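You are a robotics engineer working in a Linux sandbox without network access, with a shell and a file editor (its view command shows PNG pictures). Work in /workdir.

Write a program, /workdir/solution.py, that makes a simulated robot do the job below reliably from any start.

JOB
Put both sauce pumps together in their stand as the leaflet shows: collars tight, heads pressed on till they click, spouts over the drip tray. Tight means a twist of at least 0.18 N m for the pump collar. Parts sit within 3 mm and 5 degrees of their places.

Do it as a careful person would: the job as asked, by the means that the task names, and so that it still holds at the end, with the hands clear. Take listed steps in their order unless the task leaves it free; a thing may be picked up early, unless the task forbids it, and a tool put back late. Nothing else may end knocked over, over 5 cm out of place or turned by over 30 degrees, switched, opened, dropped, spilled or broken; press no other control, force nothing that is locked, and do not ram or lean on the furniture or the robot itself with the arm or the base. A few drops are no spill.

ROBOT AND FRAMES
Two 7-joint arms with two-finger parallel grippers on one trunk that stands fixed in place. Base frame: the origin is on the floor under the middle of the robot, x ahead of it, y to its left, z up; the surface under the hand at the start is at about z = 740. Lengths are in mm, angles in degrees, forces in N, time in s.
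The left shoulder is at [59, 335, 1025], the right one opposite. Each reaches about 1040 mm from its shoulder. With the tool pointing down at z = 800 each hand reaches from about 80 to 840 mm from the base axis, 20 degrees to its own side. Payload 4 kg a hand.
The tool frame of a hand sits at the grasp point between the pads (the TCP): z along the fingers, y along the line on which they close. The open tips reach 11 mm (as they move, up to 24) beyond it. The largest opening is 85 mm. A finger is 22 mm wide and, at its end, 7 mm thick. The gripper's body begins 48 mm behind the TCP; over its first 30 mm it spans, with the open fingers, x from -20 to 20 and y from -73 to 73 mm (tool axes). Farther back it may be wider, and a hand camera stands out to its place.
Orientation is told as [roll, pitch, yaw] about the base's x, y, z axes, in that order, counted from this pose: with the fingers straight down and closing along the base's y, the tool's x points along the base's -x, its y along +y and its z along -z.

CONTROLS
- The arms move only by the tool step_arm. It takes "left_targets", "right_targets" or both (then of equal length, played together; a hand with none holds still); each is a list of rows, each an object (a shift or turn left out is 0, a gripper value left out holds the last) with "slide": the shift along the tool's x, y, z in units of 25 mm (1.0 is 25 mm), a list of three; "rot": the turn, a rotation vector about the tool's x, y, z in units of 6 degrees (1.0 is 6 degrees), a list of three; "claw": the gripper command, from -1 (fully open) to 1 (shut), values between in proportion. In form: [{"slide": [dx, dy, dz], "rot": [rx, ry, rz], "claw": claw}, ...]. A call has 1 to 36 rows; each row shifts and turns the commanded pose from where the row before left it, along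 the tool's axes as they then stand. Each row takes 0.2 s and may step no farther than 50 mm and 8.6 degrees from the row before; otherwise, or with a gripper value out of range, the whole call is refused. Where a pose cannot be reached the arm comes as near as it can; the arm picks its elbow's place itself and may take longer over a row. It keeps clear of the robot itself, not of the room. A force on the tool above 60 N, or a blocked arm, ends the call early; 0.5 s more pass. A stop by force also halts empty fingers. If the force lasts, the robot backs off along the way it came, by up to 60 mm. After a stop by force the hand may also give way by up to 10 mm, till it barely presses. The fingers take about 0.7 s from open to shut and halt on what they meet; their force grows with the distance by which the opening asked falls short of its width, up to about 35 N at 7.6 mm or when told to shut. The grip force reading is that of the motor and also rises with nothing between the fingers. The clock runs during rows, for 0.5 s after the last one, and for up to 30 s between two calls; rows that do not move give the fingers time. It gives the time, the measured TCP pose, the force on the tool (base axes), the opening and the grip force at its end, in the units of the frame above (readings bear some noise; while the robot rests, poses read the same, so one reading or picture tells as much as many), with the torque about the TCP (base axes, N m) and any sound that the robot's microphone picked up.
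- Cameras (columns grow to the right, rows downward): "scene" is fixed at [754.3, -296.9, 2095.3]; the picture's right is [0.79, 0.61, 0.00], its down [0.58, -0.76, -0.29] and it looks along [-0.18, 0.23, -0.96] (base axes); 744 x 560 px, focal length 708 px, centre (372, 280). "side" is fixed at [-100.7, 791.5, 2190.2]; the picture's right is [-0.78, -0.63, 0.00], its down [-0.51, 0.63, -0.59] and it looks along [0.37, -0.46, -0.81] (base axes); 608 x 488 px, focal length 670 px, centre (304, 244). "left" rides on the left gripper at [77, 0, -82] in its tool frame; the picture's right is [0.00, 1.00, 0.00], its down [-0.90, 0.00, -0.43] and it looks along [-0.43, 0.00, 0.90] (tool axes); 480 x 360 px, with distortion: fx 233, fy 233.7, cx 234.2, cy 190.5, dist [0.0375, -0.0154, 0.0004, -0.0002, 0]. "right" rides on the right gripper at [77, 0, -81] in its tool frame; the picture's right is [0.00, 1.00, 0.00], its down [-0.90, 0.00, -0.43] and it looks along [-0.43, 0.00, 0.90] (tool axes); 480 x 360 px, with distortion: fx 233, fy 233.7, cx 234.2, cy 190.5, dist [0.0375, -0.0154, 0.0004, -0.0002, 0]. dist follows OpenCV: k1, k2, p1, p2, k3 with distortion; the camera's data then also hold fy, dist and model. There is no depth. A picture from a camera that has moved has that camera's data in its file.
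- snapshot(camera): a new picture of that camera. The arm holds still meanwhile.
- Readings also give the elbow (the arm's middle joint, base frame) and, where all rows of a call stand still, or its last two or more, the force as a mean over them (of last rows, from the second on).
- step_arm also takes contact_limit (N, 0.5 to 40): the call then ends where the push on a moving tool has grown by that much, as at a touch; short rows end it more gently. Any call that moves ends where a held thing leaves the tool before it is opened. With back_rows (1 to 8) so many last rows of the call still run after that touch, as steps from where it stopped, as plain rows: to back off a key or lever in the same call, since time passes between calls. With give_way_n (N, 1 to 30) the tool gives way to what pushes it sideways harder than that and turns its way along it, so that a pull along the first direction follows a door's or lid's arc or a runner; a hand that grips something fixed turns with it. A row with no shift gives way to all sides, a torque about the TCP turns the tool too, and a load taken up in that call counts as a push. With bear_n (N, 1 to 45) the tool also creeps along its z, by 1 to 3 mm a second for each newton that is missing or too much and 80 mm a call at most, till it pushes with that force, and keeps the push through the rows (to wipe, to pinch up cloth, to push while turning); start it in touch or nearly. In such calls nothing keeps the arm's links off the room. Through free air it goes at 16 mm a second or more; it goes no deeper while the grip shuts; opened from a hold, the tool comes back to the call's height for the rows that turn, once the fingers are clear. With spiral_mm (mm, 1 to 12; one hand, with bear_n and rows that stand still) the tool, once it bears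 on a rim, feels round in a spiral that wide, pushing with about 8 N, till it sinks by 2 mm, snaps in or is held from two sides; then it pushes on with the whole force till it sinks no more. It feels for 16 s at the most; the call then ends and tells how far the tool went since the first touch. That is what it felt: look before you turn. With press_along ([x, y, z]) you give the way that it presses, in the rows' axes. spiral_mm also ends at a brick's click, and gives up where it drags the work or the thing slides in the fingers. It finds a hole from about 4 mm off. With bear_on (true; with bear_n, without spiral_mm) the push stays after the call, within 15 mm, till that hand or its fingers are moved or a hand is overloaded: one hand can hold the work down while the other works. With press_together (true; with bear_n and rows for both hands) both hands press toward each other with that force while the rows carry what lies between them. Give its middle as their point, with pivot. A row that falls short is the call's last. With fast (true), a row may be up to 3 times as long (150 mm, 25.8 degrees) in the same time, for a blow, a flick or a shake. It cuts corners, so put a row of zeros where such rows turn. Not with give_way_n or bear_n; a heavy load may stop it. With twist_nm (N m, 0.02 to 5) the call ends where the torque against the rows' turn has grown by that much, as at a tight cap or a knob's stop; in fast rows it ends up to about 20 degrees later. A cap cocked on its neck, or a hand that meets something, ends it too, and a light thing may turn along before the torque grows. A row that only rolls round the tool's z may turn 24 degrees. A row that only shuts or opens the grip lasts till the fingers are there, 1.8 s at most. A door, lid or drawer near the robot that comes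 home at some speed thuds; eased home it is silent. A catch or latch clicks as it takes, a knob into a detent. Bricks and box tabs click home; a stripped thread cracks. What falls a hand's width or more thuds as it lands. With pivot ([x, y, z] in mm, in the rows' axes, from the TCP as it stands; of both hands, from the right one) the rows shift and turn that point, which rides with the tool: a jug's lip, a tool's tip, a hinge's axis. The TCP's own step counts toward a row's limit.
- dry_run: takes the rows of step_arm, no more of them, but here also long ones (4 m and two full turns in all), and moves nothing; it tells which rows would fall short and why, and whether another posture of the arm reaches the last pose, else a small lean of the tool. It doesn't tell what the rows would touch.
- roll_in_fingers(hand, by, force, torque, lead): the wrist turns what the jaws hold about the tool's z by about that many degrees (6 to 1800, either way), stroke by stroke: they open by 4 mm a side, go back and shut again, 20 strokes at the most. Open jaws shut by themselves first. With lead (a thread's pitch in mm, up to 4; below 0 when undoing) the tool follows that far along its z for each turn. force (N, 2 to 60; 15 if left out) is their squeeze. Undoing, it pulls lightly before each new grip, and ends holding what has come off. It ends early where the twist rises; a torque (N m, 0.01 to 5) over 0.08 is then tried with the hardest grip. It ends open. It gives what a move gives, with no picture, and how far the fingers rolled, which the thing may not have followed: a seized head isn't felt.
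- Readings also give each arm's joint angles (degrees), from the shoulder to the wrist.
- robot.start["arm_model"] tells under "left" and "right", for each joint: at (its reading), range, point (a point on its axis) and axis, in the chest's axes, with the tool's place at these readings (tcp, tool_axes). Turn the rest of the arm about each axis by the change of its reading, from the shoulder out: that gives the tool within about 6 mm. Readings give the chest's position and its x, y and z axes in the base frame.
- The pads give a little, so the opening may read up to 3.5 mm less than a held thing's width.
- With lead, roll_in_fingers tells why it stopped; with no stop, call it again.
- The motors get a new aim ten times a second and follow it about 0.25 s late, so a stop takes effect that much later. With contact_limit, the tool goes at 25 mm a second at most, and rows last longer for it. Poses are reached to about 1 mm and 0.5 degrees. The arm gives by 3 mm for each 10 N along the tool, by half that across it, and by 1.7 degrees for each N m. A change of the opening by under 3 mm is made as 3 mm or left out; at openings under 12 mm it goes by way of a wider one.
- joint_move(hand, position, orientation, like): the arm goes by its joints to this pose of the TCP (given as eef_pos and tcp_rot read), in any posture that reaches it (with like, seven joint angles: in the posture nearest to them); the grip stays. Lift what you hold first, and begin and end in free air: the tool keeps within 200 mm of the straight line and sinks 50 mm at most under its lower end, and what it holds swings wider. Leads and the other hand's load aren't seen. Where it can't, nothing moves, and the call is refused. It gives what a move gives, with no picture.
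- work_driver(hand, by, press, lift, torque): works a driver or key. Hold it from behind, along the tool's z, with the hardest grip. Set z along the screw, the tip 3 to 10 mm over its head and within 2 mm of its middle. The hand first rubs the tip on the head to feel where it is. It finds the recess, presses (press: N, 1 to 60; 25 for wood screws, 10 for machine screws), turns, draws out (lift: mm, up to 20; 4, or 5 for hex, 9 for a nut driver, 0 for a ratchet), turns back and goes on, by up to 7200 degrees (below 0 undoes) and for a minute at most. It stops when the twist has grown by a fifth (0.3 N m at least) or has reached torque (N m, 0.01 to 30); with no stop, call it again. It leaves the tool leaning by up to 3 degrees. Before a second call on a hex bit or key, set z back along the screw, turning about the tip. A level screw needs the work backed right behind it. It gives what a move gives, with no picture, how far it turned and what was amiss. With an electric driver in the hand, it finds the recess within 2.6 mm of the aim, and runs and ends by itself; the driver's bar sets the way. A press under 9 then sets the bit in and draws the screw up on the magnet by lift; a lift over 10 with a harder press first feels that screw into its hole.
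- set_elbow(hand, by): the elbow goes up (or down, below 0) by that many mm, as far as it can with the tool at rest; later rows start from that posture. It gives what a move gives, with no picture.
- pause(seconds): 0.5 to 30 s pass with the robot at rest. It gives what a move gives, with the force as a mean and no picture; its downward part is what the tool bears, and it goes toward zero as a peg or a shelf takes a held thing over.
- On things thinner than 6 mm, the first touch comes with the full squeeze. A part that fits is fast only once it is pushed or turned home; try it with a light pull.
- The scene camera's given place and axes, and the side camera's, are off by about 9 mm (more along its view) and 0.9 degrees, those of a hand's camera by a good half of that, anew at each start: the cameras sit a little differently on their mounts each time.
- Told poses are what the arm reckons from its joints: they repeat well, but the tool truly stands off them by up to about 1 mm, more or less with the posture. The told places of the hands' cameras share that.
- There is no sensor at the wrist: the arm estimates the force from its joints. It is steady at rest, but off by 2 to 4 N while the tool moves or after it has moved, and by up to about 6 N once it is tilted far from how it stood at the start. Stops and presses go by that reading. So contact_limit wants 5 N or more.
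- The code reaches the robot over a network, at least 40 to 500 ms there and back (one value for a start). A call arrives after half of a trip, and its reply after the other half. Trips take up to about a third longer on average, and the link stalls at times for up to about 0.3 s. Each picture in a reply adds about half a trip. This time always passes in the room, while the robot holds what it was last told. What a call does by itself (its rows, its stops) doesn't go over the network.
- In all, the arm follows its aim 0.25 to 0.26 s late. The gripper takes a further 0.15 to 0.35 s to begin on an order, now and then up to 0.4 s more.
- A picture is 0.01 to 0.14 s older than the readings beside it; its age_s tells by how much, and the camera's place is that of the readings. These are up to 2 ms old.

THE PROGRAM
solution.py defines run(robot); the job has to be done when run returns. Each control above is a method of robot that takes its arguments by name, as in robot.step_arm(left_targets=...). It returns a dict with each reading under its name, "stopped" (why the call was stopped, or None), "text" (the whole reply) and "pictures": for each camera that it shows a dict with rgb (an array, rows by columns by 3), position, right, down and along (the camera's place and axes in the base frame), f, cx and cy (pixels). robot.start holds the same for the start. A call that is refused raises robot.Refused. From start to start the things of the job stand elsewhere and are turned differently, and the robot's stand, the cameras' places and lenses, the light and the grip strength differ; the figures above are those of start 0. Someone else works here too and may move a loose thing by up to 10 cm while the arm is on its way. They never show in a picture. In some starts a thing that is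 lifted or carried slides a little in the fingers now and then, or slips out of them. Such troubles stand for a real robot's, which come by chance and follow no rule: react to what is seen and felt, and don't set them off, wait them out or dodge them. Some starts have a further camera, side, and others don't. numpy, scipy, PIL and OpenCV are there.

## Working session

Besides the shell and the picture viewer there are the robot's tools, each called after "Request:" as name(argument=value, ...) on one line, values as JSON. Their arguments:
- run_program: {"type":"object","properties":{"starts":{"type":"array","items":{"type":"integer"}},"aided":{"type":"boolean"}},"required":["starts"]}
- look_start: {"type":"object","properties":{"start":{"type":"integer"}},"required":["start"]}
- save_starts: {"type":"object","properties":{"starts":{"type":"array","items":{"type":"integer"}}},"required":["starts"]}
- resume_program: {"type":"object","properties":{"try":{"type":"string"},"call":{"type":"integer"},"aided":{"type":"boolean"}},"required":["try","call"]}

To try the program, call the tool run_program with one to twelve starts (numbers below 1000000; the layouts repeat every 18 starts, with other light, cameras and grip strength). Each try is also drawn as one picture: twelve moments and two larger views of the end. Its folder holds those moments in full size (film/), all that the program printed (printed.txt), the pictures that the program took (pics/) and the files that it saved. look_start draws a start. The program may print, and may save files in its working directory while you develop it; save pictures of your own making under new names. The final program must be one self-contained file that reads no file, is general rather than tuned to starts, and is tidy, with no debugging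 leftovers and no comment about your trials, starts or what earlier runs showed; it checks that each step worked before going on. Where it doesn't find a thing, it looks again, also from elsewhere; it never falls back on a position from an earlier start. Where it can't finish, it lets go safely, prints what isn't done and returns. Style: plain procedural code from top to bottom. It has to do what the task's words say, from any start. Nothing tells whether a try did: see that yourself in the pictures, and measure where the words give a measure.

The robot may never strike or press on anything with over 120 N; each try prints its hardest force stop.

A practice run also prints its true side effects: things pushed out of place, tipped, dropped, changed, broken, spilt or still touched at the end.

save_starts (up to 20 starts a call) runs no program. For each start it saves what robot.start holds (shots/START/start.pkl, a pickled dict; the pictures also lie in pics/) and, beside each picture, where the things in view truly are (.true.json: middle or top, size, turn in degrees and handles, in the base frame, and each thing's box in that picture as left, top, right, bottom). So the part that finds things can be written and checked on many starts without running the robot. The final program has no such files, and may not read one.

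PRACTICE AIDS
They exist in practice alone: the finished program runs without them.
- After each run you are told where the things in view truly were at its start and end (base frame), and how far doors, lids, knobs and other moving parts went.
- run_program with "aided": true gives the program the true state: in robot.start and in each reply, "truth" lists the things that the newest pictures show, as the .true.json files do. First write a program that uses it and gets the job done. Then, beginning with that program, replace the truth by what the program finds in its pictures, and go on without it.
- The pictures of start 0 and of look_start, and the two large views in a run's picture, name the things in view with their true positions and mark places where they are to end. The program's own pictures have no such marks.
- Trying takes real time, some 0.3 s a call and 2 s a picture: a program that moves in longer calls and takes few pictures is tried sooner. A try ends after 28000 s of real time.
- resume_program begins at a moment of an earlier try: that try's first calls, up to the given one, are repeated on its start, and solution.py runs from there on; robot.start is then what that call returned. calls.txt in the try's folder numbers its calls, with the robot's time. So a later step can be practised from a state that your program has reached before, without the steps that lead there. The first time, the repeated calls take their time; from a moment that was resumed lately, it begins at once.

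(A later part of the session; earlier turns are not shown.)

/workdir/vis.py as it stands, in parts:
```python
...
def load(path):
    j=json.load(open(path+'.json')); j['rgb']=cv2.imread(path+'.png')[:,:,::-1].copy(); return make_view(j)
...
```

```bash
cd /workdir && cat src/g_job.py
```

```text
# ---------------------------------------------------------------- looking

NEEDED = ['left mat', 'right mat', 'strawberry jar', 'chocolate jar', 'tray'] + \
         [kind for kind in ('lid', 'head', 'collar', 'barrel', 'plunger', 'ball') for _ in range(2)]


pumps = []      # for each pump, the parts that are in their places


class GiveUp(Exception):
    pass


def look(hand):
    if held.get('hand') == hand:
        held['part']['T'] = tool(hand) @ held['sits']
    view = make_view(robot.snapshot(camera=hand)['pictures'][hand], hand, tool(hand), reading[hand + '_width'])
    if hand not in wood:
        balance_white(view)
    return view


def look_from(hand, T):
    travel(hand, raised(T, carried(hand)[1], travel_level()))
    return look(hand)


def forget(thing):
    things[:] = [t for t in things if t is not thing]


def find_stand(hand):
    for x, z in ((540, 1100), (440, 1100), (620, 1080)):
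        view = look_from(hand, camera_over(x, 10 * SIDE[hand], z, 180, 20))
        tries = guesses('stand', (0, 0), paint_volume([view], 'pale', 10), 8)
        support, T = max([spot(body('stand', on_table(t['T'])), view) for t in tries] + [(0, None)], key=lambda s: s[0])
        if support > 0.5:
            ray = T[:3, 3] - camera(view)[:3, 3]
            return dict(body('stand', on_table(shift(*ray * (TABLE - T[2, 3]) / ray[2]) @ T)), placed=True)
    raise GiveUp('the stand was not found')


def calibrate_cameras():
    """Finds the stand and, on it, how the hand cameras sit on their mounts."""
    take_turn('left')
    stand = find_stand('left')
    things.append(stand)
    views = []
    for hand in HANDS:
        take_turn(hand)
        s = SIDE[hand]
        views.append(look_from(hand, camera_over(540, 10 * s, 1100, 180, 20)))
        for roll, z in ((-110 * s, 930), (0, 900), (110 * s, 930)):
            views.append(look_from(hand, pose_with_roll(hand, np.r_[stand['T'][:2, 3], z], -Z, roll) @ shift(-20)))
    for view in views:
        view['support'], T = spot(stand, view)
        view['own'] = inv(camera(view)) @ stand['T'] @ inv(T) @ camera(view)
    views = [v for v in views if v['support'] > 0.45]
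    if any(sum(v['hand'] == hand for v in views) < 2 for hand in HANDS):
        raise GiveUp('the stand was not seen well enough to set the cameras')
    calibrate(views, stand)
    stand['T'] = on_table(stand['T'])
    aim.update({hand: bias[hand] @ aim[hand] for hand in HANDS})
    return stand


def survey(hand, again):
    """Pictures of this hand's side of the table; each time again from somewhat other places."""
    take_turn(hand)
    set_fingers(hand, 85)
    s = SIDE[hand]
    dx, dy = [(0, 0), (-45, -50), (35, -30)][again % 3]
    return [look_from(hand, camera_over(x + dx, (y + dy) * s, z, yaw, lean)) for x, y, z, yaw, lean in (
        (520, 30, 1080, 180, 20), (600, 170, 1040, 180, 25), (600, 320, 1040, 180, 25), (580, 300, 1040, -90 * s, 22),
        (420, 300, 1040, -90 * s, 22), (340, 250, 1040, 180, 10), (430, 160, 1040, 180, 18))]


def map_room(views):
    """Notes the wall at the table's right edge and what else stands on the table."""
    near, right, left = table_edges(views)
    top = np.zeros_like(paint_volume(views[:1], 'any', 1)[0], np.uint8)
    top[near + 3:, right + 3:left - 2] = 1
    clutter = clutter_map(views, things)
    room['near'], room['wall'] = CORNER[0] + CELL * near, CORNER[1] + CELL * right - 6
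    room['open'] = cv2.dilate(top, disc(15)) * (1 - clutter * top)
    inward = CELL * cv2.distanceTransform(clutter * top, cv2.DIST_L2, 3)[::2, ::2]
    room['clutter'] = np.array([CORNER + [2 * CELL * i, 2 * CELL * j, z] for i, j in np.argwhere((inward > 0) & (inward < 90))
                                for z in 30 + 4 * inward[i, j] - np.array([0, 15, 30])]).reshape(-1, 3)


def refit(thing, views, reach=5, but=None):
    """Fits a thing near where it is thought to be. False if the views show that place without it, None if they hide it."""
    views = showing(views, thing)
    near = [t for t in things if t is not thing and t is not but and norm(middle(t) - middle(thing)) < 260]
    seen = sum(len(visible_edges(v, thing, near)[0]) for v in views)
    if seen < 12 or seen < 0.3 * sum(len(visible_edges(v, thing)[0]) for v in views) and not thing.get('placed'):
        return None
    shifts = lattice(np.linspace(-reach, reach, 11), np.linspace(-reach, reach, 11), [0])
    scores = edge_scores(thing, views, shifts, near) - 0.05 * norm(shifts, axis=1) / reach
    found = body(thing['kind'], shift(*shifts[scores.argmax()]) @ thing['T'])
    support = fit(found, views, BLURS, FLUSH if thing.get('placed') else (2, 2, 1.5, 2, 2, 2), near, thing['T'])
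    level = None if thing.get('placed') else levelled(found, things)
    if level is not None:
        standing = body(thing['kind'], level)
        support, found = max((fit(standing, views, BLURS, FLUSH, near) + 0.03, standing), (support, found), key=lambda f: f[0])
    thing['score'] = support + 0.3 * colour_match(found, views)
    if thing['score'] <= 0.45:
        return False
    thing['T'] = found['T']
    return True


def missing():
    kinds = list(NEEDED)
    for thing in things[1:]:
        kinds.remove(thing['kind'])
    return kinds


def take_stock(hand):
    """Looks over the table, this hand's side first, till every part is found."""
    first = len(things) == 1
    for again in range(3):
        views = []
        for side in (hand, OTHER[hand]):
            views += survey(side, again)
            if first and side == hand:
                continue
            if first and not again:
                map_room(views)
            for thing in things[:]:
                if not thing.get('placed') and thing['kind'] not in FLAT and refit(thing, views) is False:
                    forget(thing)
            volumes = {}
            for kind in missing():
                paint = KINDS[kind][0]
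                if paint not in volumes:
                    volumes[paint] = paint_volume(views, paint) * room['open']
                found = search(kind, volumes[paint], views, things, 0.15 if first else 0.03)
                if found['score'] > 0.6 - 0.03 * again:
                    things.append(found)
            if first and not again:
                map_room(views)
            if not missing():
                return


# ---------------------------------------------------------------- handling

# For each kind: what it goes into, the mouth of that, how far under the mouth its foot ends up,
# and how far over that place it is let go.
SEATS = {
    'strawberry jar': ('stand', (-POCKET_X, POCKET_Y, 45), 36.7, 0),
    'chocolate jar': ('stand', (POCKET_X, POCKET_Y, 45), 36.7, 0),
    'lid': ('jar', (0, 0, 78), 6, 0),
    'barrel': ('lid', (0, 0, 24), 85, 9),
    'ball': ('barrel', (0, 0, 93), 83, 90),
    'plunger': ('barrel', (0, 0, 93), 62, 0),
    'collar': ('plunger', (0, 0, 102), 60, 6),
    'head': ('plunger', (0, 0, 102), 11, 4.5),
    'tray': ('stand', (0, TRAY_Y, 12.2), 3.9, 0),
}


def seat(kind, pump):
    """The pose of a part in its place."""
    into, mouth, depth, _ = SEATS[kind]
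    facing = pump['jar' if kind == 'lid' else 'stand']['T'][:3, 0]
    return frame(unit(facing * [1, 1, 0]), Z, apply(pump[into]['T'], np.array(mouth, float)) - depth * Z)


def let_go(hand, width):
    held.clear()
    set_fingers(hand, min(width + OPENING, 85))
    move(hand, aim[hand] @ shift(z=-STANDOFF))


def holding():
    return reading[held['hand'] + '_width'] > 5


def grasp(part, grip):
    """Goes onto a part along the fingers and shuts them; tells whether it is in the hand."""
    hand, target = grip['hand'], part['T'] @ grip['T']
    move(hand, target @ shift(z=-30), target, contact_limit=7)
    if norm(tool(hand)[:3, 3] - target[:3, 3]) < 3 and abs(set_fingers(hand, 0) - grip['width']) < 3.5:
        held.update(grip, part=part, sits=inv(tool(hand)) @ part['T'])
        held['sits'][1, 3] -= apply(held['sits'], grip['point'])[1]
        return True
    set_fingers(hand, min(grip['width'] + OPENING, 85))
    move(hand, aim[hand] @ shift(z=-STANDOFF))
    return False


def pick(part, way):
    """Takes a part after two last looks; whatever has moved meanwhile is forgotten. Tells whether it is in the hand."""
    grip = way['grip']
    hand, part['T'] = grip['hand'], way['pose']
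    take_turn(hand)
    set_fingers(hand, min(grip['width'] + OPENING, 85))
    travel(hand, way['empty'])
    views = []
    for nearer in (False, True):
        if nearer:
            move(hand, part['T'] @ grip['T'] @ shift(z=-STANDOFF + 15))
        views.append(look(hand))
        near = [t for t in things if not t.get('placed') and t['kind'] not in FLAT and norm(middle(t) - middle(part)) < 130]
        gone = [t for t in near if refit(t if t is part else dict(t), views[-1:], but=t) is False]
        for thing in gone:
            forget(thing)
        if gone:
            return False
    refit(part, views, reach=1)
    if not grasp(part, grip):
        forget(part)
        return False
    move(hand, shift(z=30) @ aim[hand], step=15)
    return True


def fit_in_hand(view):
    """Measures how the part sits in the fingers, trying first that it hasn't slid."""
    part, T = held['part'], view['tool']
    touch = T @ shift(*apply(held['sits'], held['point']))
    shifts = lattice(np.arange(-8, 8.1), [0], np.arange(-8, 13))
    slid = []
    for tilt in (0, -4, 4, -8, 8, -14, 14, -22, 22, -32, 32) if part['kind'] != 'ball' else (0,):
        swung = body(part['kind'], touch @ turn(Y, tilt) @ inv(touch) @ T @ held['sits'])
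        scores = edge_scores(swung, [view], shifts @ T[:3, :3].T, most=120) - 0.012 * norm(shifts, axis=1) - 0.004 * abs(tilt)
        slid.append((scores.max(), shift(*T[:3, :3] @ shifts[scores.argmax()]) @ swung['T']))
    tries = [(T @ held['sits'], (0.6, 0.3, 0.3, 0.5, 1, 2), 0)]
    tries += [(pose, (1, 0.3, 1, 0.5, 2, 2), 0.08) for _, pose in sorted(slid, key=lambda s: -s[0])[:3]]
    best = dict(score=0.25)
    for pose, slack, doubt in tries:
        found = body(part['kind'], pose)
        found['score'] = fit(found, [view], (2, 2, 1.5, 1.5, 1, 1, 1), slack, about=touch) - doubt
        best = max(best, found, key=lambda t: t['score'])
    part['score'] = best['score']
    if 'T' in best:
        part['T'], held['sits'] = best['T'], inv(T) @ best['T']


def way_from_here(pose, seated=False):
    """The cheapest way to bring the part to a pose with the grip that the hand now has on it."""
    grip = dict(held, T=inv(held['sits']))
    return cheapest(holds(held['part'], pose, {0: grip}, seated).get(0, []))


def put_down(way=None):
    """Lays the part in the hand down, on any free place unless a way is given, and lets go."""
    hand, part = held['hand'], held['part']
    if not way:
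        places = itertools.islice(free_places(part), 60)
        way = min([way_from_here(pose) for pose in places] + [dict(price=np.inf)], key=lambda way: way['price'])
    if way['price'] < np.inf and holding():
        travel(hand, way['loaded'])
    if way['price'] < np.inf and holding():
        fit_in_hand(look(hand))
        T = way['pose'] @ inv(held['sits'])
        move(hand, shift(z=20) @ T)
        move(hand, shift(z=-2) @ T, contact_limit=6)
    part['T'] = way['pose'] if way['price'] < np.inf and holding() else None
    let_go(hand, held['width'])
    if part['T'] is None:
        forget(part)


def press(hand, **options):
    call('step_arm', **{hand + '_targets': [{}] * 8}, press_along=(-tool(hand)[2, :3]).tolist(), **options)
    aim[hand] = tool(hand)


def clicked(since):
    return any('snap' in text or 'click' in text for text in replies[since:])


def insert(way, pump):
    """Sets the part in the hand into its place; tells whether it got there."""
    hand, kind = held['hand'], held['part']['kind']
    into, _, depth, early = SEATS[kind]
    over, since = max(depth + 7, early + 5), len(replies)

    def tool_at(height):
        return shift(z=height) @ seat(kind, pump) @ way['symmetry'] @ inv(held['sits'])

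    def measure():
        views.append(look(hand))
        fit_in_hand(views[-1])
        if kind == 'collar':
            refit(pump['lid'], views, 3)
        return refit(pump[into], views, 3) is not False

    def arrived():
        return holding() and tool(hand)[2, 3] - tool_at(early)[2, 3] < 2.2

    views = []
    travel(hand, way['loaded'])
    if not (holding() and measure()):
        return False
    if angle(tool_at(0)[:3, 2], way['tool'][:3, 2]) > 8:
        way = way_from_here(shift(z=early) @ seat(kind, pump), True)
        return way['price'] < np.inf and insert(way, pump)
    entry = raised(tool_at(0), carried(hand)[1], travel_level())
    if kind == 'tray':
        entry = shift(*-45 * seat(kind, pump)[:3, 1]) @ tool_at(over + 6)
    move(hand, entry)
    for attempt in range(4):
        if holding():
            move(hand, tool_at(over))
        if not (holding() and measure()):
            break
        path = [tool_at(over - 2), tool_at(early - 2 * (kind not in ('ball', 'barrel')))]
        if kind == 'collar':
            aside = shift(*(pump['lid']['T'][:2, 3] - seat(kind, pump)[:2, 3]))
            path = [path[0], tool_at(24), aside @ tool_at(20), aside @ path[1]]
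        move(hand, *path, step=10, contact_limit=6)
        if attempt and holding() and not arrived():
            press(hand, bear_n=10, spiral_mm=4)
        for force in (18, 24, 30) if kind == 'head' else ():
            if arrived() and not clicked(since):
                press(hand, bear_n=force)
        if holding() and clicked(since) if kind == 'head' else arrived():
            return True
    if holding():
        move(hand, tool_at(over), entry)
    return False


def tighten(collar, pump):
    """Screws a collar down and tries it; tells whether it is tight."""
    axis = apply(pump['lid']['T'], 24 * Z)
    point = np.r_[axis[:2], collar['T'][2, 3] + 8 + fingertip(42)]
    choices = [(strain(hand, T) + norm(T - aim[hand]) / 100 + 2 * norm(T[:3, :3] - aim[hand][:3, :3]), hand, T) for hand in HANDS
               for T in (pose_with_roll(hand, point, -Z, roll) for roll in range(-60, 61, 15))]
    _, hand, T = min(choices, key=lambda c: c[0])
    take_turn(hand)
    set_fingers(hand, 42 + OPENING)
    travel(hand, shift(z=35) @ T)
    move(hand, T, contact_limit=7)
    for _ in range(3):
        call('roll_in_fingers', hand=hand, by=900, force=15, torque=0.3, lead=3)
        aim[hand] = tool(hand)
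        if 'rose' in reading['text']:
            break
    set_fingers(hand, 0)
    slack = reading[hand + '_torque'][2]
    for _ in range(4):
        call('step_arm', **{hand + '_targets': [{'rot': [0, 0, 0.25]}] * 2 + [{}]})
        twist = reading[hand + '_torque'][2] - slack
        if twist > 0.33:
            break
    aim[hand] = tool(hand)
    let_go(hand, 42)
    return hand, twist > 0.33


def ball_inside(hand, pump):
    """Looks down a barrel for the ball's colour."""
    T = pose_with_roll(hand, aim[hand][:3, 3], -Z, wrist_roll(hand, aim[hand]))
    view = look_from(hand, shift(*pump['barrel']['T'][:2, 3] - (T @ mount[hand])[:2, 3]) @ T)
    ball = body('ball', seat('ball', pump))
    return paint_share([view], 'blue', apply(ball['T'], SHAPE['ball']['inside']), np.zeros((1, 3))).mean()


def in_place(hand, part, pump):
    """Looks whether a part sits in its place, from another side too if it seems not to."""
    kind, views = part['kind'], [look(hand)]
    if kind == 'ball':
        part.update(T=seat(kind, pump), placed=True)
        return ball_inside(hand, pump) > -1
    for roll in (None, -70, 70):
        if roll:
            views.append(look_from(hand, pose_with_roll(hand, seat(kind, pump)[:3, 3], -Z, roll) @ shift(-20)))
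        part.update(T=seat(kind, pump), placed=True)
        loose = dict(part, placed=False)
        found = refit(part, views, 3)
        refit(loose, views, but=part)
        off = motion(inv(seat(kind, pump)) @ part['T'])
        if found and loose['score'] < part['score'] + 0.1 and norm(off[:3]) < 3 and (abs(off[5]) < 4 or not KINDS[kind][1]):
            return True
    return False


def install(kind, pump):
    """Brings a part of this kind to its place in a pump, trying again till a picture shows it there."""
    hand = 'left'
    for attempt in range(8):
        if missing():
            take_stock(hand)
        parts = [t for t in things if t['kind'] == kind and not t.get('placed')]
        plan = make_plan(parts, shift(z=SEATS[kind][3]) @ seat(kind, pump)) if parts else None
        if plan is None:
            raise GiveUp('no way was found to bring the %s to its place' % kind)
        hand, part = plan['start']['grip']['hand'], plan['part']
        if not pick(part, plan['start']):
            continue
        if plan.get('detour'):
            put_down(plan['end'])
        elif not (holding() and insert(plan['end'], pump)):
            put_down()
        else:
            part['T'] = tool(hand) @ held['sits']
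            let_go(hand, held['width'])
            hand, tight = tighten(part, pump) if kind == 'collar' else (hand, True)
            if tight and in_place(hand, part, pump):
                pump[kind.split()[-1]] = part
                return
            forget(part)
    raise GiveUp('the %s would not go into its place' % kind)


def prepare():
    for hand in HANDS:
        keep_elbow_up(hand)
    stand = calibrate_cameras()
    take_stock('right')
    pumps.extend([dict(stand=stand), dict(stand=stand)])


def assemble():
    for kind, pump in zip(('strawberry jar', 'chocolate jar'), pumps):
        install(kind, pump)
    farther_first = sorted(pumps, key=lambda pump: -pump['jar']['T'][0, 3])
    for kind in ('lid', 'barrel', 'ball', 'plunger', 'collar', 'head'):
        for pump in farther_first:
            install(kind, pump)
    install('tray', pumps[0])


def run(the_robot):
    global robot
    robot = the_robot
    reading.update(robot.start)
    aim.update({hand: tool(hand) for hand in HANDS})
    try:
        prepare()
        assemble()
        print('Both pumps are put together.')
    except GiveUp as reason:
        print('Not done:', reason)
    for hand in HANDS:
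        park(hand)
```

```bash
cd /workdir && cat dev.py off.py build.sh tv.sh sub.py; ls runs | tail -30
```

```text
# ======== development wrapper
import pickle, time as _time, os as _os, json as _json, traceback as _tb
np.set_printoptions(suppress=True, linewidth=200, precision=1)
_run = run
LOG = []
INHAND = []
_TR = open('trace.txt', 'w')
_S = dict(depth=0, pics=0, truth=[], base=0, resumed=False)
_KIND = {'pump stand':'stand','jar lid':'lid','pump barrel':'barrel','valve ball':'ball','pump plunger':'plunger','pump collar':'collar','pump head':'head','drip tray':'tray','strawberry jar':'strawberry jar','chocolate jar':'chocolate jar'}
_MID = {'stand':(0,0,22.5),'lid':(0,0,12),'barrel':(0,0,46.5),'ball':(0,0,0),'plunger':(0,0,51),'collar':(0,0,13.3),'head':(0,-36,13.3),'tray':(0,0,9.5),'strawberry jar':(0,0,39),'chocolate jar':(0,0,39)}
def _n(): return len(LOG) - 1 + _S['base']
def tr(*a, out=False):
    s = '%4d p%-3d %6.1f ' % (_n(), _S['pics'], reading.get('time', 0)) + '  ' * _S['depth'] + ' '.join(str(x) for x in a)
    _TR.write(s + '\n'); _TR.flush()
    if out: print(s)
def _d(t):
    if t is None or 'T' not in t: return str(t)
    k = t['kind']; c = apply(t['T'], np.array(_MID.get(k, (0, 0, 0)), float))
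    yaw = np.degrees(np.arctan2(t['T'][1, 0], t['T'][0, 0]))
    s = '%s %s yaw %.0f tilt %.1f sc %.2f' % (k, c, yaw, angle(t['T'][:3, 2], Z), t.get('score', 0))
    c2 = [q for q in _S['truth'] if _KIND.get(q['name']) == k]
    if c2:
        q = min(c2, key=lambda q: norm(np.array(q['centre']) - c))
        s += ' | err %s tyaw %s ttilt %s' % (c - q['centre'], q.get('yaw'), q.get('tilt'))
    return s
def _wrap(rb):
    class W:
        start = rb.start
        Refused = rb.Refused
        def __getattr__(self, name):
            def f(**kw):
                r = getattr(rb, name)(**kw)
                LOG.append((name, kw, {k: ({c: {a: b for a, b in p.items() if a != 'rgb'} for c, p in v.items()} if k == 'pictures' else v) for k, v in r.items()}))
                if name == 'snapshot':
                    _S['pics'] += 1
                    _S['truth'] = r.get('truth', [])
                txt = r.get('text', '')
                heard = [l for l in txt.split('\n') if 'heard' in l]
                if r.get('stopped') or heard or name in ('roll_in_fingers', 'set_elbow') or 'bear_n' in kw:
                    h = kw.get('hand') or ('left' if 'left_targets' in kw else 'right')
                    tr('!', name, h, {k: v for k, v in kw.items() if 'targets' not in k and k not in ('hand', 'press_along')}, str(r.get('stopped'))[:90], heard, r.get(h + '_eef_pos'), 'F', r.get(h + '_contact_force'), 'w', r.get(h + '_width'))
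                return r
            return f
    return W()
def _trace(name, before=None, after=None):
    g = globals(); f = g[name]
    def w(*a, **k):
        if before: tr('>', name, before(*a, **k))
        _S['depth'] += 1; c = _time.process_time()
        try: r = f(*a, **k)
        finally: _S['depth'] -= 1
        if after: tr('<', name, after(r, *a, **k), '' if _time.process_time() - c < 2 else 'cpu %.0f' % (_time.process_time() - c))
        return r
    g[name] = w
def _plan(p):
    if not p: return 'NONE'
    g = p['start']['grip']
    return '%s price %.1f tilt %.0f w %.0f %s at %s' % (g['hand'], p['price'], angle(g['T'][:3, 2], -Z), g['width'], 'DETOUR' if p.get('detour') else '', middle(p['part']))
_trace('refit', None, lambda r, t, *a, **k: '%s %s' % (r, _d(t)))
_trace('search', None, lambda r, *a: _d(r))
_trace('make_plan', None, lambda r, *a: _plan(r))
_f0 = fit_in_hand
def fit_in_hand(*a, **k):
    h0 = held['sits'].copy(); r = _f0(*a, **k); c = SHAPE[held['part']['kind']]['middle']
    INHAND.append((_S['pics'], held['part']['kind'], h0, held['point'], held['sits'].copy()))
    tr('in hand', 'moved(tool)', apply(held['sits'], c) - apply(h0, c), motion(held['sits'] @ inv(h0))[3:], 'w', reading[held['hand'] + '_width'], _d(held['part']))
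    return r
for _name in ('pick', 'insert', 'tighten', 'put_down', 'ball_inside', 'in_place'):
    _trace(_name, lambda *a, **k: '', lambda r, *a, **k: str(r) + ' w %s %s' % (reading['left_width'], reading['right_width']))
_trace('take_stock', lambda *a: 'missing %s' % missing(), lambda r, *a: 'missing %s' % missing())
_trace('calibrate_cameras', None, lambda r: _d(r) + ' ' + str([mount[h][:3, 3] for h in HANDS] + [bias[h][:3, 3] for h in HANDS]))
_STATE = ('things', 'room', 'mount', 'bias', 'wood', 'aim', 'held', 'pumps')
_install = install
def install(kind, pump):
    if _S['resumed'] and kind.split()[-1] in pump: return
    pickle.dump({k: globals()[k] for k in _STATE}, open('state%d.pkl' % _n(), 'wb'))
    tr('== install', kind)
    n, t = _n(), reading['time']
    _install(kind, pump)
    _S['sum'] = _S.get('sum', '') + ' %s:%d' % (kind[:3], reading['time'] - t)
def run(rb):
    global prepare
    t0 = _time.time()
    LOG.append(('start', {}, {k: v for k, v in rb.start.items() if k != 'pictures'}))
    if rb.start['time'] > 1 and _os.path.exists('/workdir/resume.json'):
        d, n = _json.load(open('/workdir/resume.json'))
        st = pickle.load(open('%s/state%d.pkl' % (d, n), 'rb'))
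        _S['base'], _S['resumed'] = n, True
        def prepare():
            globals().update(st)
    try:
        _run(_wrap(rb))
    except Exception:
        tr(_tb.format_exc()); raise
    finally:
        pickle.dump(LOG, open('log.pkl', 'wb')); pickle.dump(INHAND, open('inhand.pkl', 'wb'))
        print(_S.get('sum', ''), '| real', round(_time.time() - t0), 'cpu', round(_time.process_time()), 'calls', len(LOG))
# offline helpers: load program pieces and recorded runs
import glob,pickle,json,time,sys,os
src=''.join(open(f).read()+'\n' for f in sorted(glob.glob('/workdir/src/*.py')))
open('/workdir/prog.py','w').write(src)
import prog as P
from prog import *
from mont import mont,gam
KIND={'pump stand':'stand','jar lid':'lid','pump barrel':'barrel','valve ball':'ball','pump plunger':'plunger','pump collar':'collar','pump head':'head','drip tray':'tray','strawberry jar':'strawberry jar','chocolate jar':'chocolate jar'}
MID={'stand':(0,0,22.5),'lid':(0,0,12),'barrel':(0,0,46.5),'ball':(0,0,0),'plunger':(0,0,51),'collar':(0,0,13.3),'head':(0,-36,13.3),'tray':(0,0,9.5),'strawberry jar':(0,0,39),'chocolate jar':(0,0,39)}
def rundir(s): return sorted(glob.glob(f'/workdir/runs/*_start{s}'))[-1]
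def load_run(d,only=None,make=True):
    L=pickle.load(open(d+'/log.pkl','rb')); files=[f for f in sorted(glob.glob(d+'/pics/*.png')) if not os.path.basename(f).startswith('000')]
    views=[];i=0;truth={}
    for n,k,r in L:
        if n=='snapshot':
            f=files[i]; i+=1; h=k['camera']
            if h in HANDS and (only is None or only(i-1)):
                p=dict(r['pictures'][h]); p['rgb']=cv2.imread(f)[:,:,::-1].copy()
                v=make_view(p,h,P.tool(h),P.reading[h+'_width']); v['file']=f; v['truth']=r.get('truth'); views.append(v)
        elif n!='dry_run': P.reading.update(r)
        for t in r.get('truth',[]):
            if t['name'] in KIND: truth[(t['name'],t['centre'][1]>0 and 'stand' not in t['name'])]=t
    return views,list(truth.values())
def truth_body(t):
    k=KIND[t['name']]; b=body(k,shift(*t['centre'])@turn(Z,t['yaw'])@shift(*(-np.array(MID[k])))); b['truth']=t
    if k=='stand': b['T'][2,3]=740
    return b
def draw(view,things,scale=2,g=.6,others=()):
    im=cv2.resize(gam(view['rgb'][:,:,::-1],g),None,fx=scale,fy=scale,interpolation=cv2.INTER_CUBIC)
    for t in things:
        _,uv,_=visible_edges(view,t,others)
        for u,v in (uv+.5)*scale-.5: cv2.circle(im,(int(u*8),int(v*8)),5,(0,255,0),-1,cv2.LINE_AA,3)
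    return im
def crop(view,thing,size=240,scale=3,others=(),g=.6,things=None):
    im=draw(view,things or [thing],scale,g,others); c=project(view,apply(inv(camera(view))@thing['T'],SHAPE[thing['kind']]['inside'].mean(0)))
    return cv2.getRectSubPix(im,(size,size),tuple(float(x) for x in c*scale))
np.set_printoptions(suppress=True,linewidth=200,precision=2)
def pic(d,n):
    """view of the n-th picture (1-based, as pN in trace) with the mounts of that run"""
    st=pickle.load(open(sorted(glob.glob(d+'/state*.pkl'))[0],'rb')); mount.update(st['mount']); bias.update(st['bias']); wood.update(st['wood'])
    return load_run(d,lambda i:i==n-1)[0][0]
def zoom(v,point,size=300,scale=3,g=.5,things=()):
    im=draw(v,things,scale,g); c=project(v,apply(inv(camera(v)),np.array(point,float)))
    return cv2.getRectSubPix(im,(size,size) if np.isscalar(size) else size,tuple(float(x) for x in c*scale))
cd /workdir && cat src/*.py dev.py > solution.py && python -m py_compile solution.py && python -m pyflakes solution.py 2>/dev/null | head
# usage: tv.sh rundir [from] [to] [all] : condensed trace
f() { if [ -z "$1" ]; then grep -v "refit True\|refit None\|< pick True\|< in_place True\|< insert True\|touch\|< search.*sc \(0.[7-9]\|1\).* err \[ *-\?[0-2]\.[0-9]* *-\?[0-2]\.[0-9]* *-\?[0-2]\.[0-9]* *\]" | awk '{ if ($4=="in" && $5=="hand") { s=$0; sub(/.*moved\(tool\)/,"",s); sub(/ w .*/,"",s); gsub(/[][]/," ",s); n=split(s,a," "); m=0; for(i=1;i<=n;i++){v=a[i]<0?-a[i]:a[i]; if(v>m)m=v}; if (m>2) print } else print }'; else cat; fi; }
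sed 's/stopped in row/row/; s/the force on the tool changed by as much as was asked; the */touch /; s/np.float64//g; s/  */ /g' $1/trace.txt | awk -v a=${2:-0} -v b=${3:-9999} '$1>=a && $1<=b || $1!~/^[0-9]/' | grep -v " > [a-z_]* $\|set_elbow" | f $4 | cut -c1-190
def sub(f, a, b, n=1):
    f='/workdir/'+f
    s=open(f).read(); assert s.count(a)>=1, (f,a); assert n!=1 or s.count(a)==1,(f,a,s.count(a)); open(f,'w').write(s.replace(a,b))
def between(f, a, b, new):
    f='/workdir/'+f
    s=open(f).read(); i=s.index(a); j=s.index(b,i+1) if b else len(s); open(f,'w').write(s[:i]+new+s[j:])
012_start44
013_start45
013_start46
013_start47
013_start48
013_start49
013_start50
013_start51
013_start52
013_start53
014_start3
014_start8
015_start100
015_start101
015_start102
015_start103
015_start104
015_start105
015_start106
015_start107
015_start109
016_start100
016_start101
016_start102
016_start103
016_start105
016_start106
016_start107
016_start109
016_start110
```

```bash
cd /workdir && cat t27.py; python - <<'E'
import pickle
L=pickle.load(open('runs/016_start102/log.pkl','rb'))
s=[r for n,k,r in L if n=='snapshot']
for t in s[45]['truth']: print(t)
E
./tv.sh runs/016_start102 | head -70
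```

```text
from off import *
ims=[]
for s,n in ((100,73),(106,74),(106,75),(109,97),(109,98),(105,75)):
    d=rundir(s); v=pic(d,n); IH=[x for x in pickle.load(open(d+'/inhand.pkl','rb')) if x[0]==n][0]
    b=body(IH[1],v['tool']@IH[4])
    a=zoom(v,middle(b)+15*Z,(200,400),3,.6); c=zoom(v,middle(b)+15*Z,(200,400),3,.6,[b])
    ims.append(np.hstack([a,c]))
cv2.imwrite('v/a.png',np.vstack([np.hstack(ims[:3]),np.hstack(ims[3:])]))
{'name': 'pump stand', 'centre': [359.0, 2.0, 762.0], 'size': [184.0, 166.0, 45.0], 'yaw': -121.0, 'tilt': 0, 'foot_top_z': [740.0, 785.0]}
{'name': 'strawberry jar', 'centre': [417.0, 24.0, 787.0], 'size': [54.0, 74.0, 78.0], 'yaw': -121.0, 'tilt': 0, 'foot_top_z': [748.0, 826.0]}
{'name': 'jar lid', 'centre': [367.0, -59.0, 832.0], 'size': [58.0, 78.0, 24.0], 'yaw': -120.0, 'tilt': 0, 'foot_top_z': [820.0, 844.0]}
{'name': 'pump barrel', 'centre': [368.0, 215.0, 796.0], 'size': [30.0, 29.0, 93.0], 'yaw': -179.0, 'tilt': 0, 'foot_top_z': [750.0, 843.0]}
{'name': 'valve ball', 'centre': [559.0, 81.0, 747.0], 'size': [14.0, 14.0, 14.0], 'yaw': 15.0, 'tilt': 73, 'foot_top_z': [735.0, 759.0]}
{'name': 'pump plunger', 'centre': [443.0, 218.0, 801.0], 'size': [27.0, 27.0, 102.0], 'yaw': 43.0, 'tilt': 0, 'foot_top_z': [750.0, 852.0]}
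{'name': 'chocolate jar', 'centre': [367.0, -59.0, 787.0], 'size': [54.0, 74.0, 78.0], 'yaw': -121.0, 'tilt': 0, 'foot_top_z': [748.0, 826.0]}
{'name': 'jar lid', 'centre': [417.0, 23.0, 832.0], 'size': [58.0, 78.0, 24.0], 'yaw': 59.0, 'tilt': 0, 'foot_top_z': [820.0, 844.0]}
{'name': 'pump barrel', 'centre': [389.0, -4.0, 919.0], 'size': [30.0, 29.0, 93.0], 'yaw': 146.0, 'tilt': 0, 'foot_top_z': [872.0, 966.0]}
{'name': 'valve ball', 'centre': [424.0, -340.0, 757.0], 'size': [14.0, 14.0, 14.0], 'yaw': -148.0, 'tilt': 0, 'foot_top_z': [750.0, 764.0]}
{'name': 'pump plunger', 'centre': [465.0, -216.0, 801.0], 'size': [27.0, 27.0, 102.0], 'yaw': 5.0, 'tilt': 0, 'foot_top_z': [750.0, 852.0]}
{'name': 'drip tray', 'centre': [310.0, -245.0, 759.0], 'size': [150.0, 41.0, 19.0], 'yaw': -90.0, 'tilt': 0, 'foot_top_z': [750.0, 769.0]}
{'name': 'pump collar', 'centre': [512.0, 200.0, 763.0], 'size': [42.0, 42.0, 27.0], 'yaw': 159.0, 'tilt': 0, 'foot_top_z': [750.0, 777.0]}
{'name': 'pump head', 'centre': [308.0, 286.0, 763.0], 'size': [34.0, 106.0, 27.0], 'yaw': 15.0, 'tilt': 0, 'foot_top_z': [750.0, 777.0]}
{'name': 'pump collar', 'centre': [380.0, -180.0, 763.0], 'size': [42.0, 42.0, 27.0], 'yaw': -90.0, 'tilt': 0, 'foot_top_z': [750.0, 777.0]}
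{'name': 'pump head', 'centre': [380.0, -276.0, 763.0], 'size': [34.0, 106.0, 27.0], 'yaw': 0.0, 'tilt': 0, 'foot_top_z': [750.0, 777.0]}
 24 p9 67.2 < calibrate_cameras stand [359.8 1.3 762.5] yaw -121 tilt 0.0 sc 0.00 | err [ 0.8 -0.7 0.5] tyaw -121.0 ttilt 0 [array([ 74.6, 3.7, -78.1]), array([ 69.9, 0.4, -66.5]), array([ 0
 24 p9 67.2 > take_stock missing ['left mat', 'right mat', 'strawberry jar', 'chocolate jar', 'tray', 'lid', 'lid', 'head', 'head', 'collar', 'collar', 'barrel', 'barrel', 'plunger', 'plunge
 56 p23 133.4 < search left mat [440.6 244.7 739.7] yaw 0 tilt 0.0 sc 0.81 
 56 p23 133.4 < search right mat [ 440.2 -245.1 739.9] yaw 0 tilt 0.1 sc 0.72 
 56 p23 133.4 < take_stock missing [] cpu 19
 56 p23 133.4 == install strawberry jar
 57 p23 133.4 < make_plan left price 0.5 tilt 0 w 54 at [524.5 285.9 783.1] 
 74 p28 184.1 == install chocolate jar
 76 p28 188.3 < make_plan right price 0.5 tilt 0 w 54 at [ 541.3 -321.3 783.3] 
 93 p33 217.8 == install lid
 94 p33 217.8 < make_plan right price 1.1 tilt 0 w 32 at [ 568. -187.4 757.4] 
 111 p38 246.7 == install lid
 113 p38 251.2 < make_plan left price 1.5 tilt 0 w 32 at [558.5 367.3 752.7] 
 132 p43 288.3 == install barrel
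 134 p43 296.1 < make_plan right price 2.3 tilt 0 w 30 at [ 416.4 -390.5 794.5] 
 151 p48 324.7 == install barrel
 153 p48 329.9 < make_plan left price 2.3 tilt 0 w 30 at [368.2 214.5 803.9] 
 170 p53 358.0 == install ball
 172 p53 367.9 < make_plan right price 8.4 tilt 0 w 14 at [559.5 80.9 746.6] cpu 5
 187 p57 391.4 ! step_arm right {} None ['heard: thud'] [416.7, 21.7, 880.2] F [-0.6, 0.6, 0.7] w 27.2
 191 p59 396.9 < ball_inside 0.21050985 w 42.8 27.2 
 191 p59 396.9 == install ball
 192 p59 396.9 < make_plan right price 9.2 tilt 0 w 14 at [ 424.2 -340.6 756.7] 
 211 p65 427.1 < ball_inside 0.013893546 w 42.8 27.2 
 211 p65 427.1 == install plunger
 212 p65 427.1 < make_plan right price 0.3 tilt 0 w 11 at [ 465. -216.3 802.3] 
 229 p70 456.0 == install plunger
 231 p70 460.6 < make_plan left price 0.4 tilt 0 w 11 at [443.3 217.7 801.8] 
 248 p75 488.8 == install collar
 249 p75 488.8 < make_plan left price 2.7 tilt 0 w 42 at [512.6 199.8 762.9] cpu 2
 269 p79 525.3 ! roll_in_fingers left {'by': 900, 'force': 15, 'torque': 0.3, 'lead': 3} the twist at the wrist rose to the torque asked for [] [415.6, 23.1, 864.9] F [-1.0, 1.2, 0.7] w 62.0
 274 p79 593.7 < tighten ('left', True) w 54.8 23.6 
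 275 p80 593.7 == install collar
 278 p80 604.9 < make_plan right price 3.6 tilt 0 w 42 at [ 380.2 -180.4 763.6] 
 298 p84 637.7 ! roll_in_fingers right {'by': 900, 'force': 15, 'torque': 0.3, 'lead': 3} the twist at the wrist rose to the torque asked for [] [367.1, -59.2, 865.3] F [-0.6, 1.4, -1.2] w 6
 303 p84 706.4 < tighten ('right', True) w 54.8 55.6 
 304 p85 706.4 == install head
 305 p85 706.4 < make_plan right price 2.0 tilt 15 w 34 at [ 380.2 -258.9 765.2] 
 320 p89 737.0 ! step_arm right {'bear_n': 18} None ['heard: snap'] [418.7, 23.1, 917.4] F [-3.7, -4.2, 18.6] w 33.2
 323 p90 743.0 == install head
 325 p90 747.6 < make_plan left price 2.1 tilt 15 w 34 at [304. 303.3 764.5] 
 341 p94 776.9 ! step_arm left {'bear_n': 18} None ['heard: snap'] [362.4, -61.2, 917.4] F [-4.0, 3.8, 17.5] w 33.2
 344 p95 782.8 == install tray
 346 p95 792.2 < make_plan right price 22.4 tilt 0 w 41 DETOUR at [ 309.8 -245.3 758.5] 
 362 p98 827.0 < put_down None w 46.0 54.0 
 364 p98 832.3 < make_plan left price 12.0 tilt 45 w 41 at [340. 260. 758.1] 
 374 p101 852.2 in hand moved(tool) [5.9 0. 7.3] [0.1 7.1 0.2] w 40.8 tray [274.8 50.5 924.2] yaw 59 tilt 7.1 sc 0.84 | err [-0.2 -0.5 -8.8] tyaw 59.0 ttilt 0
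```

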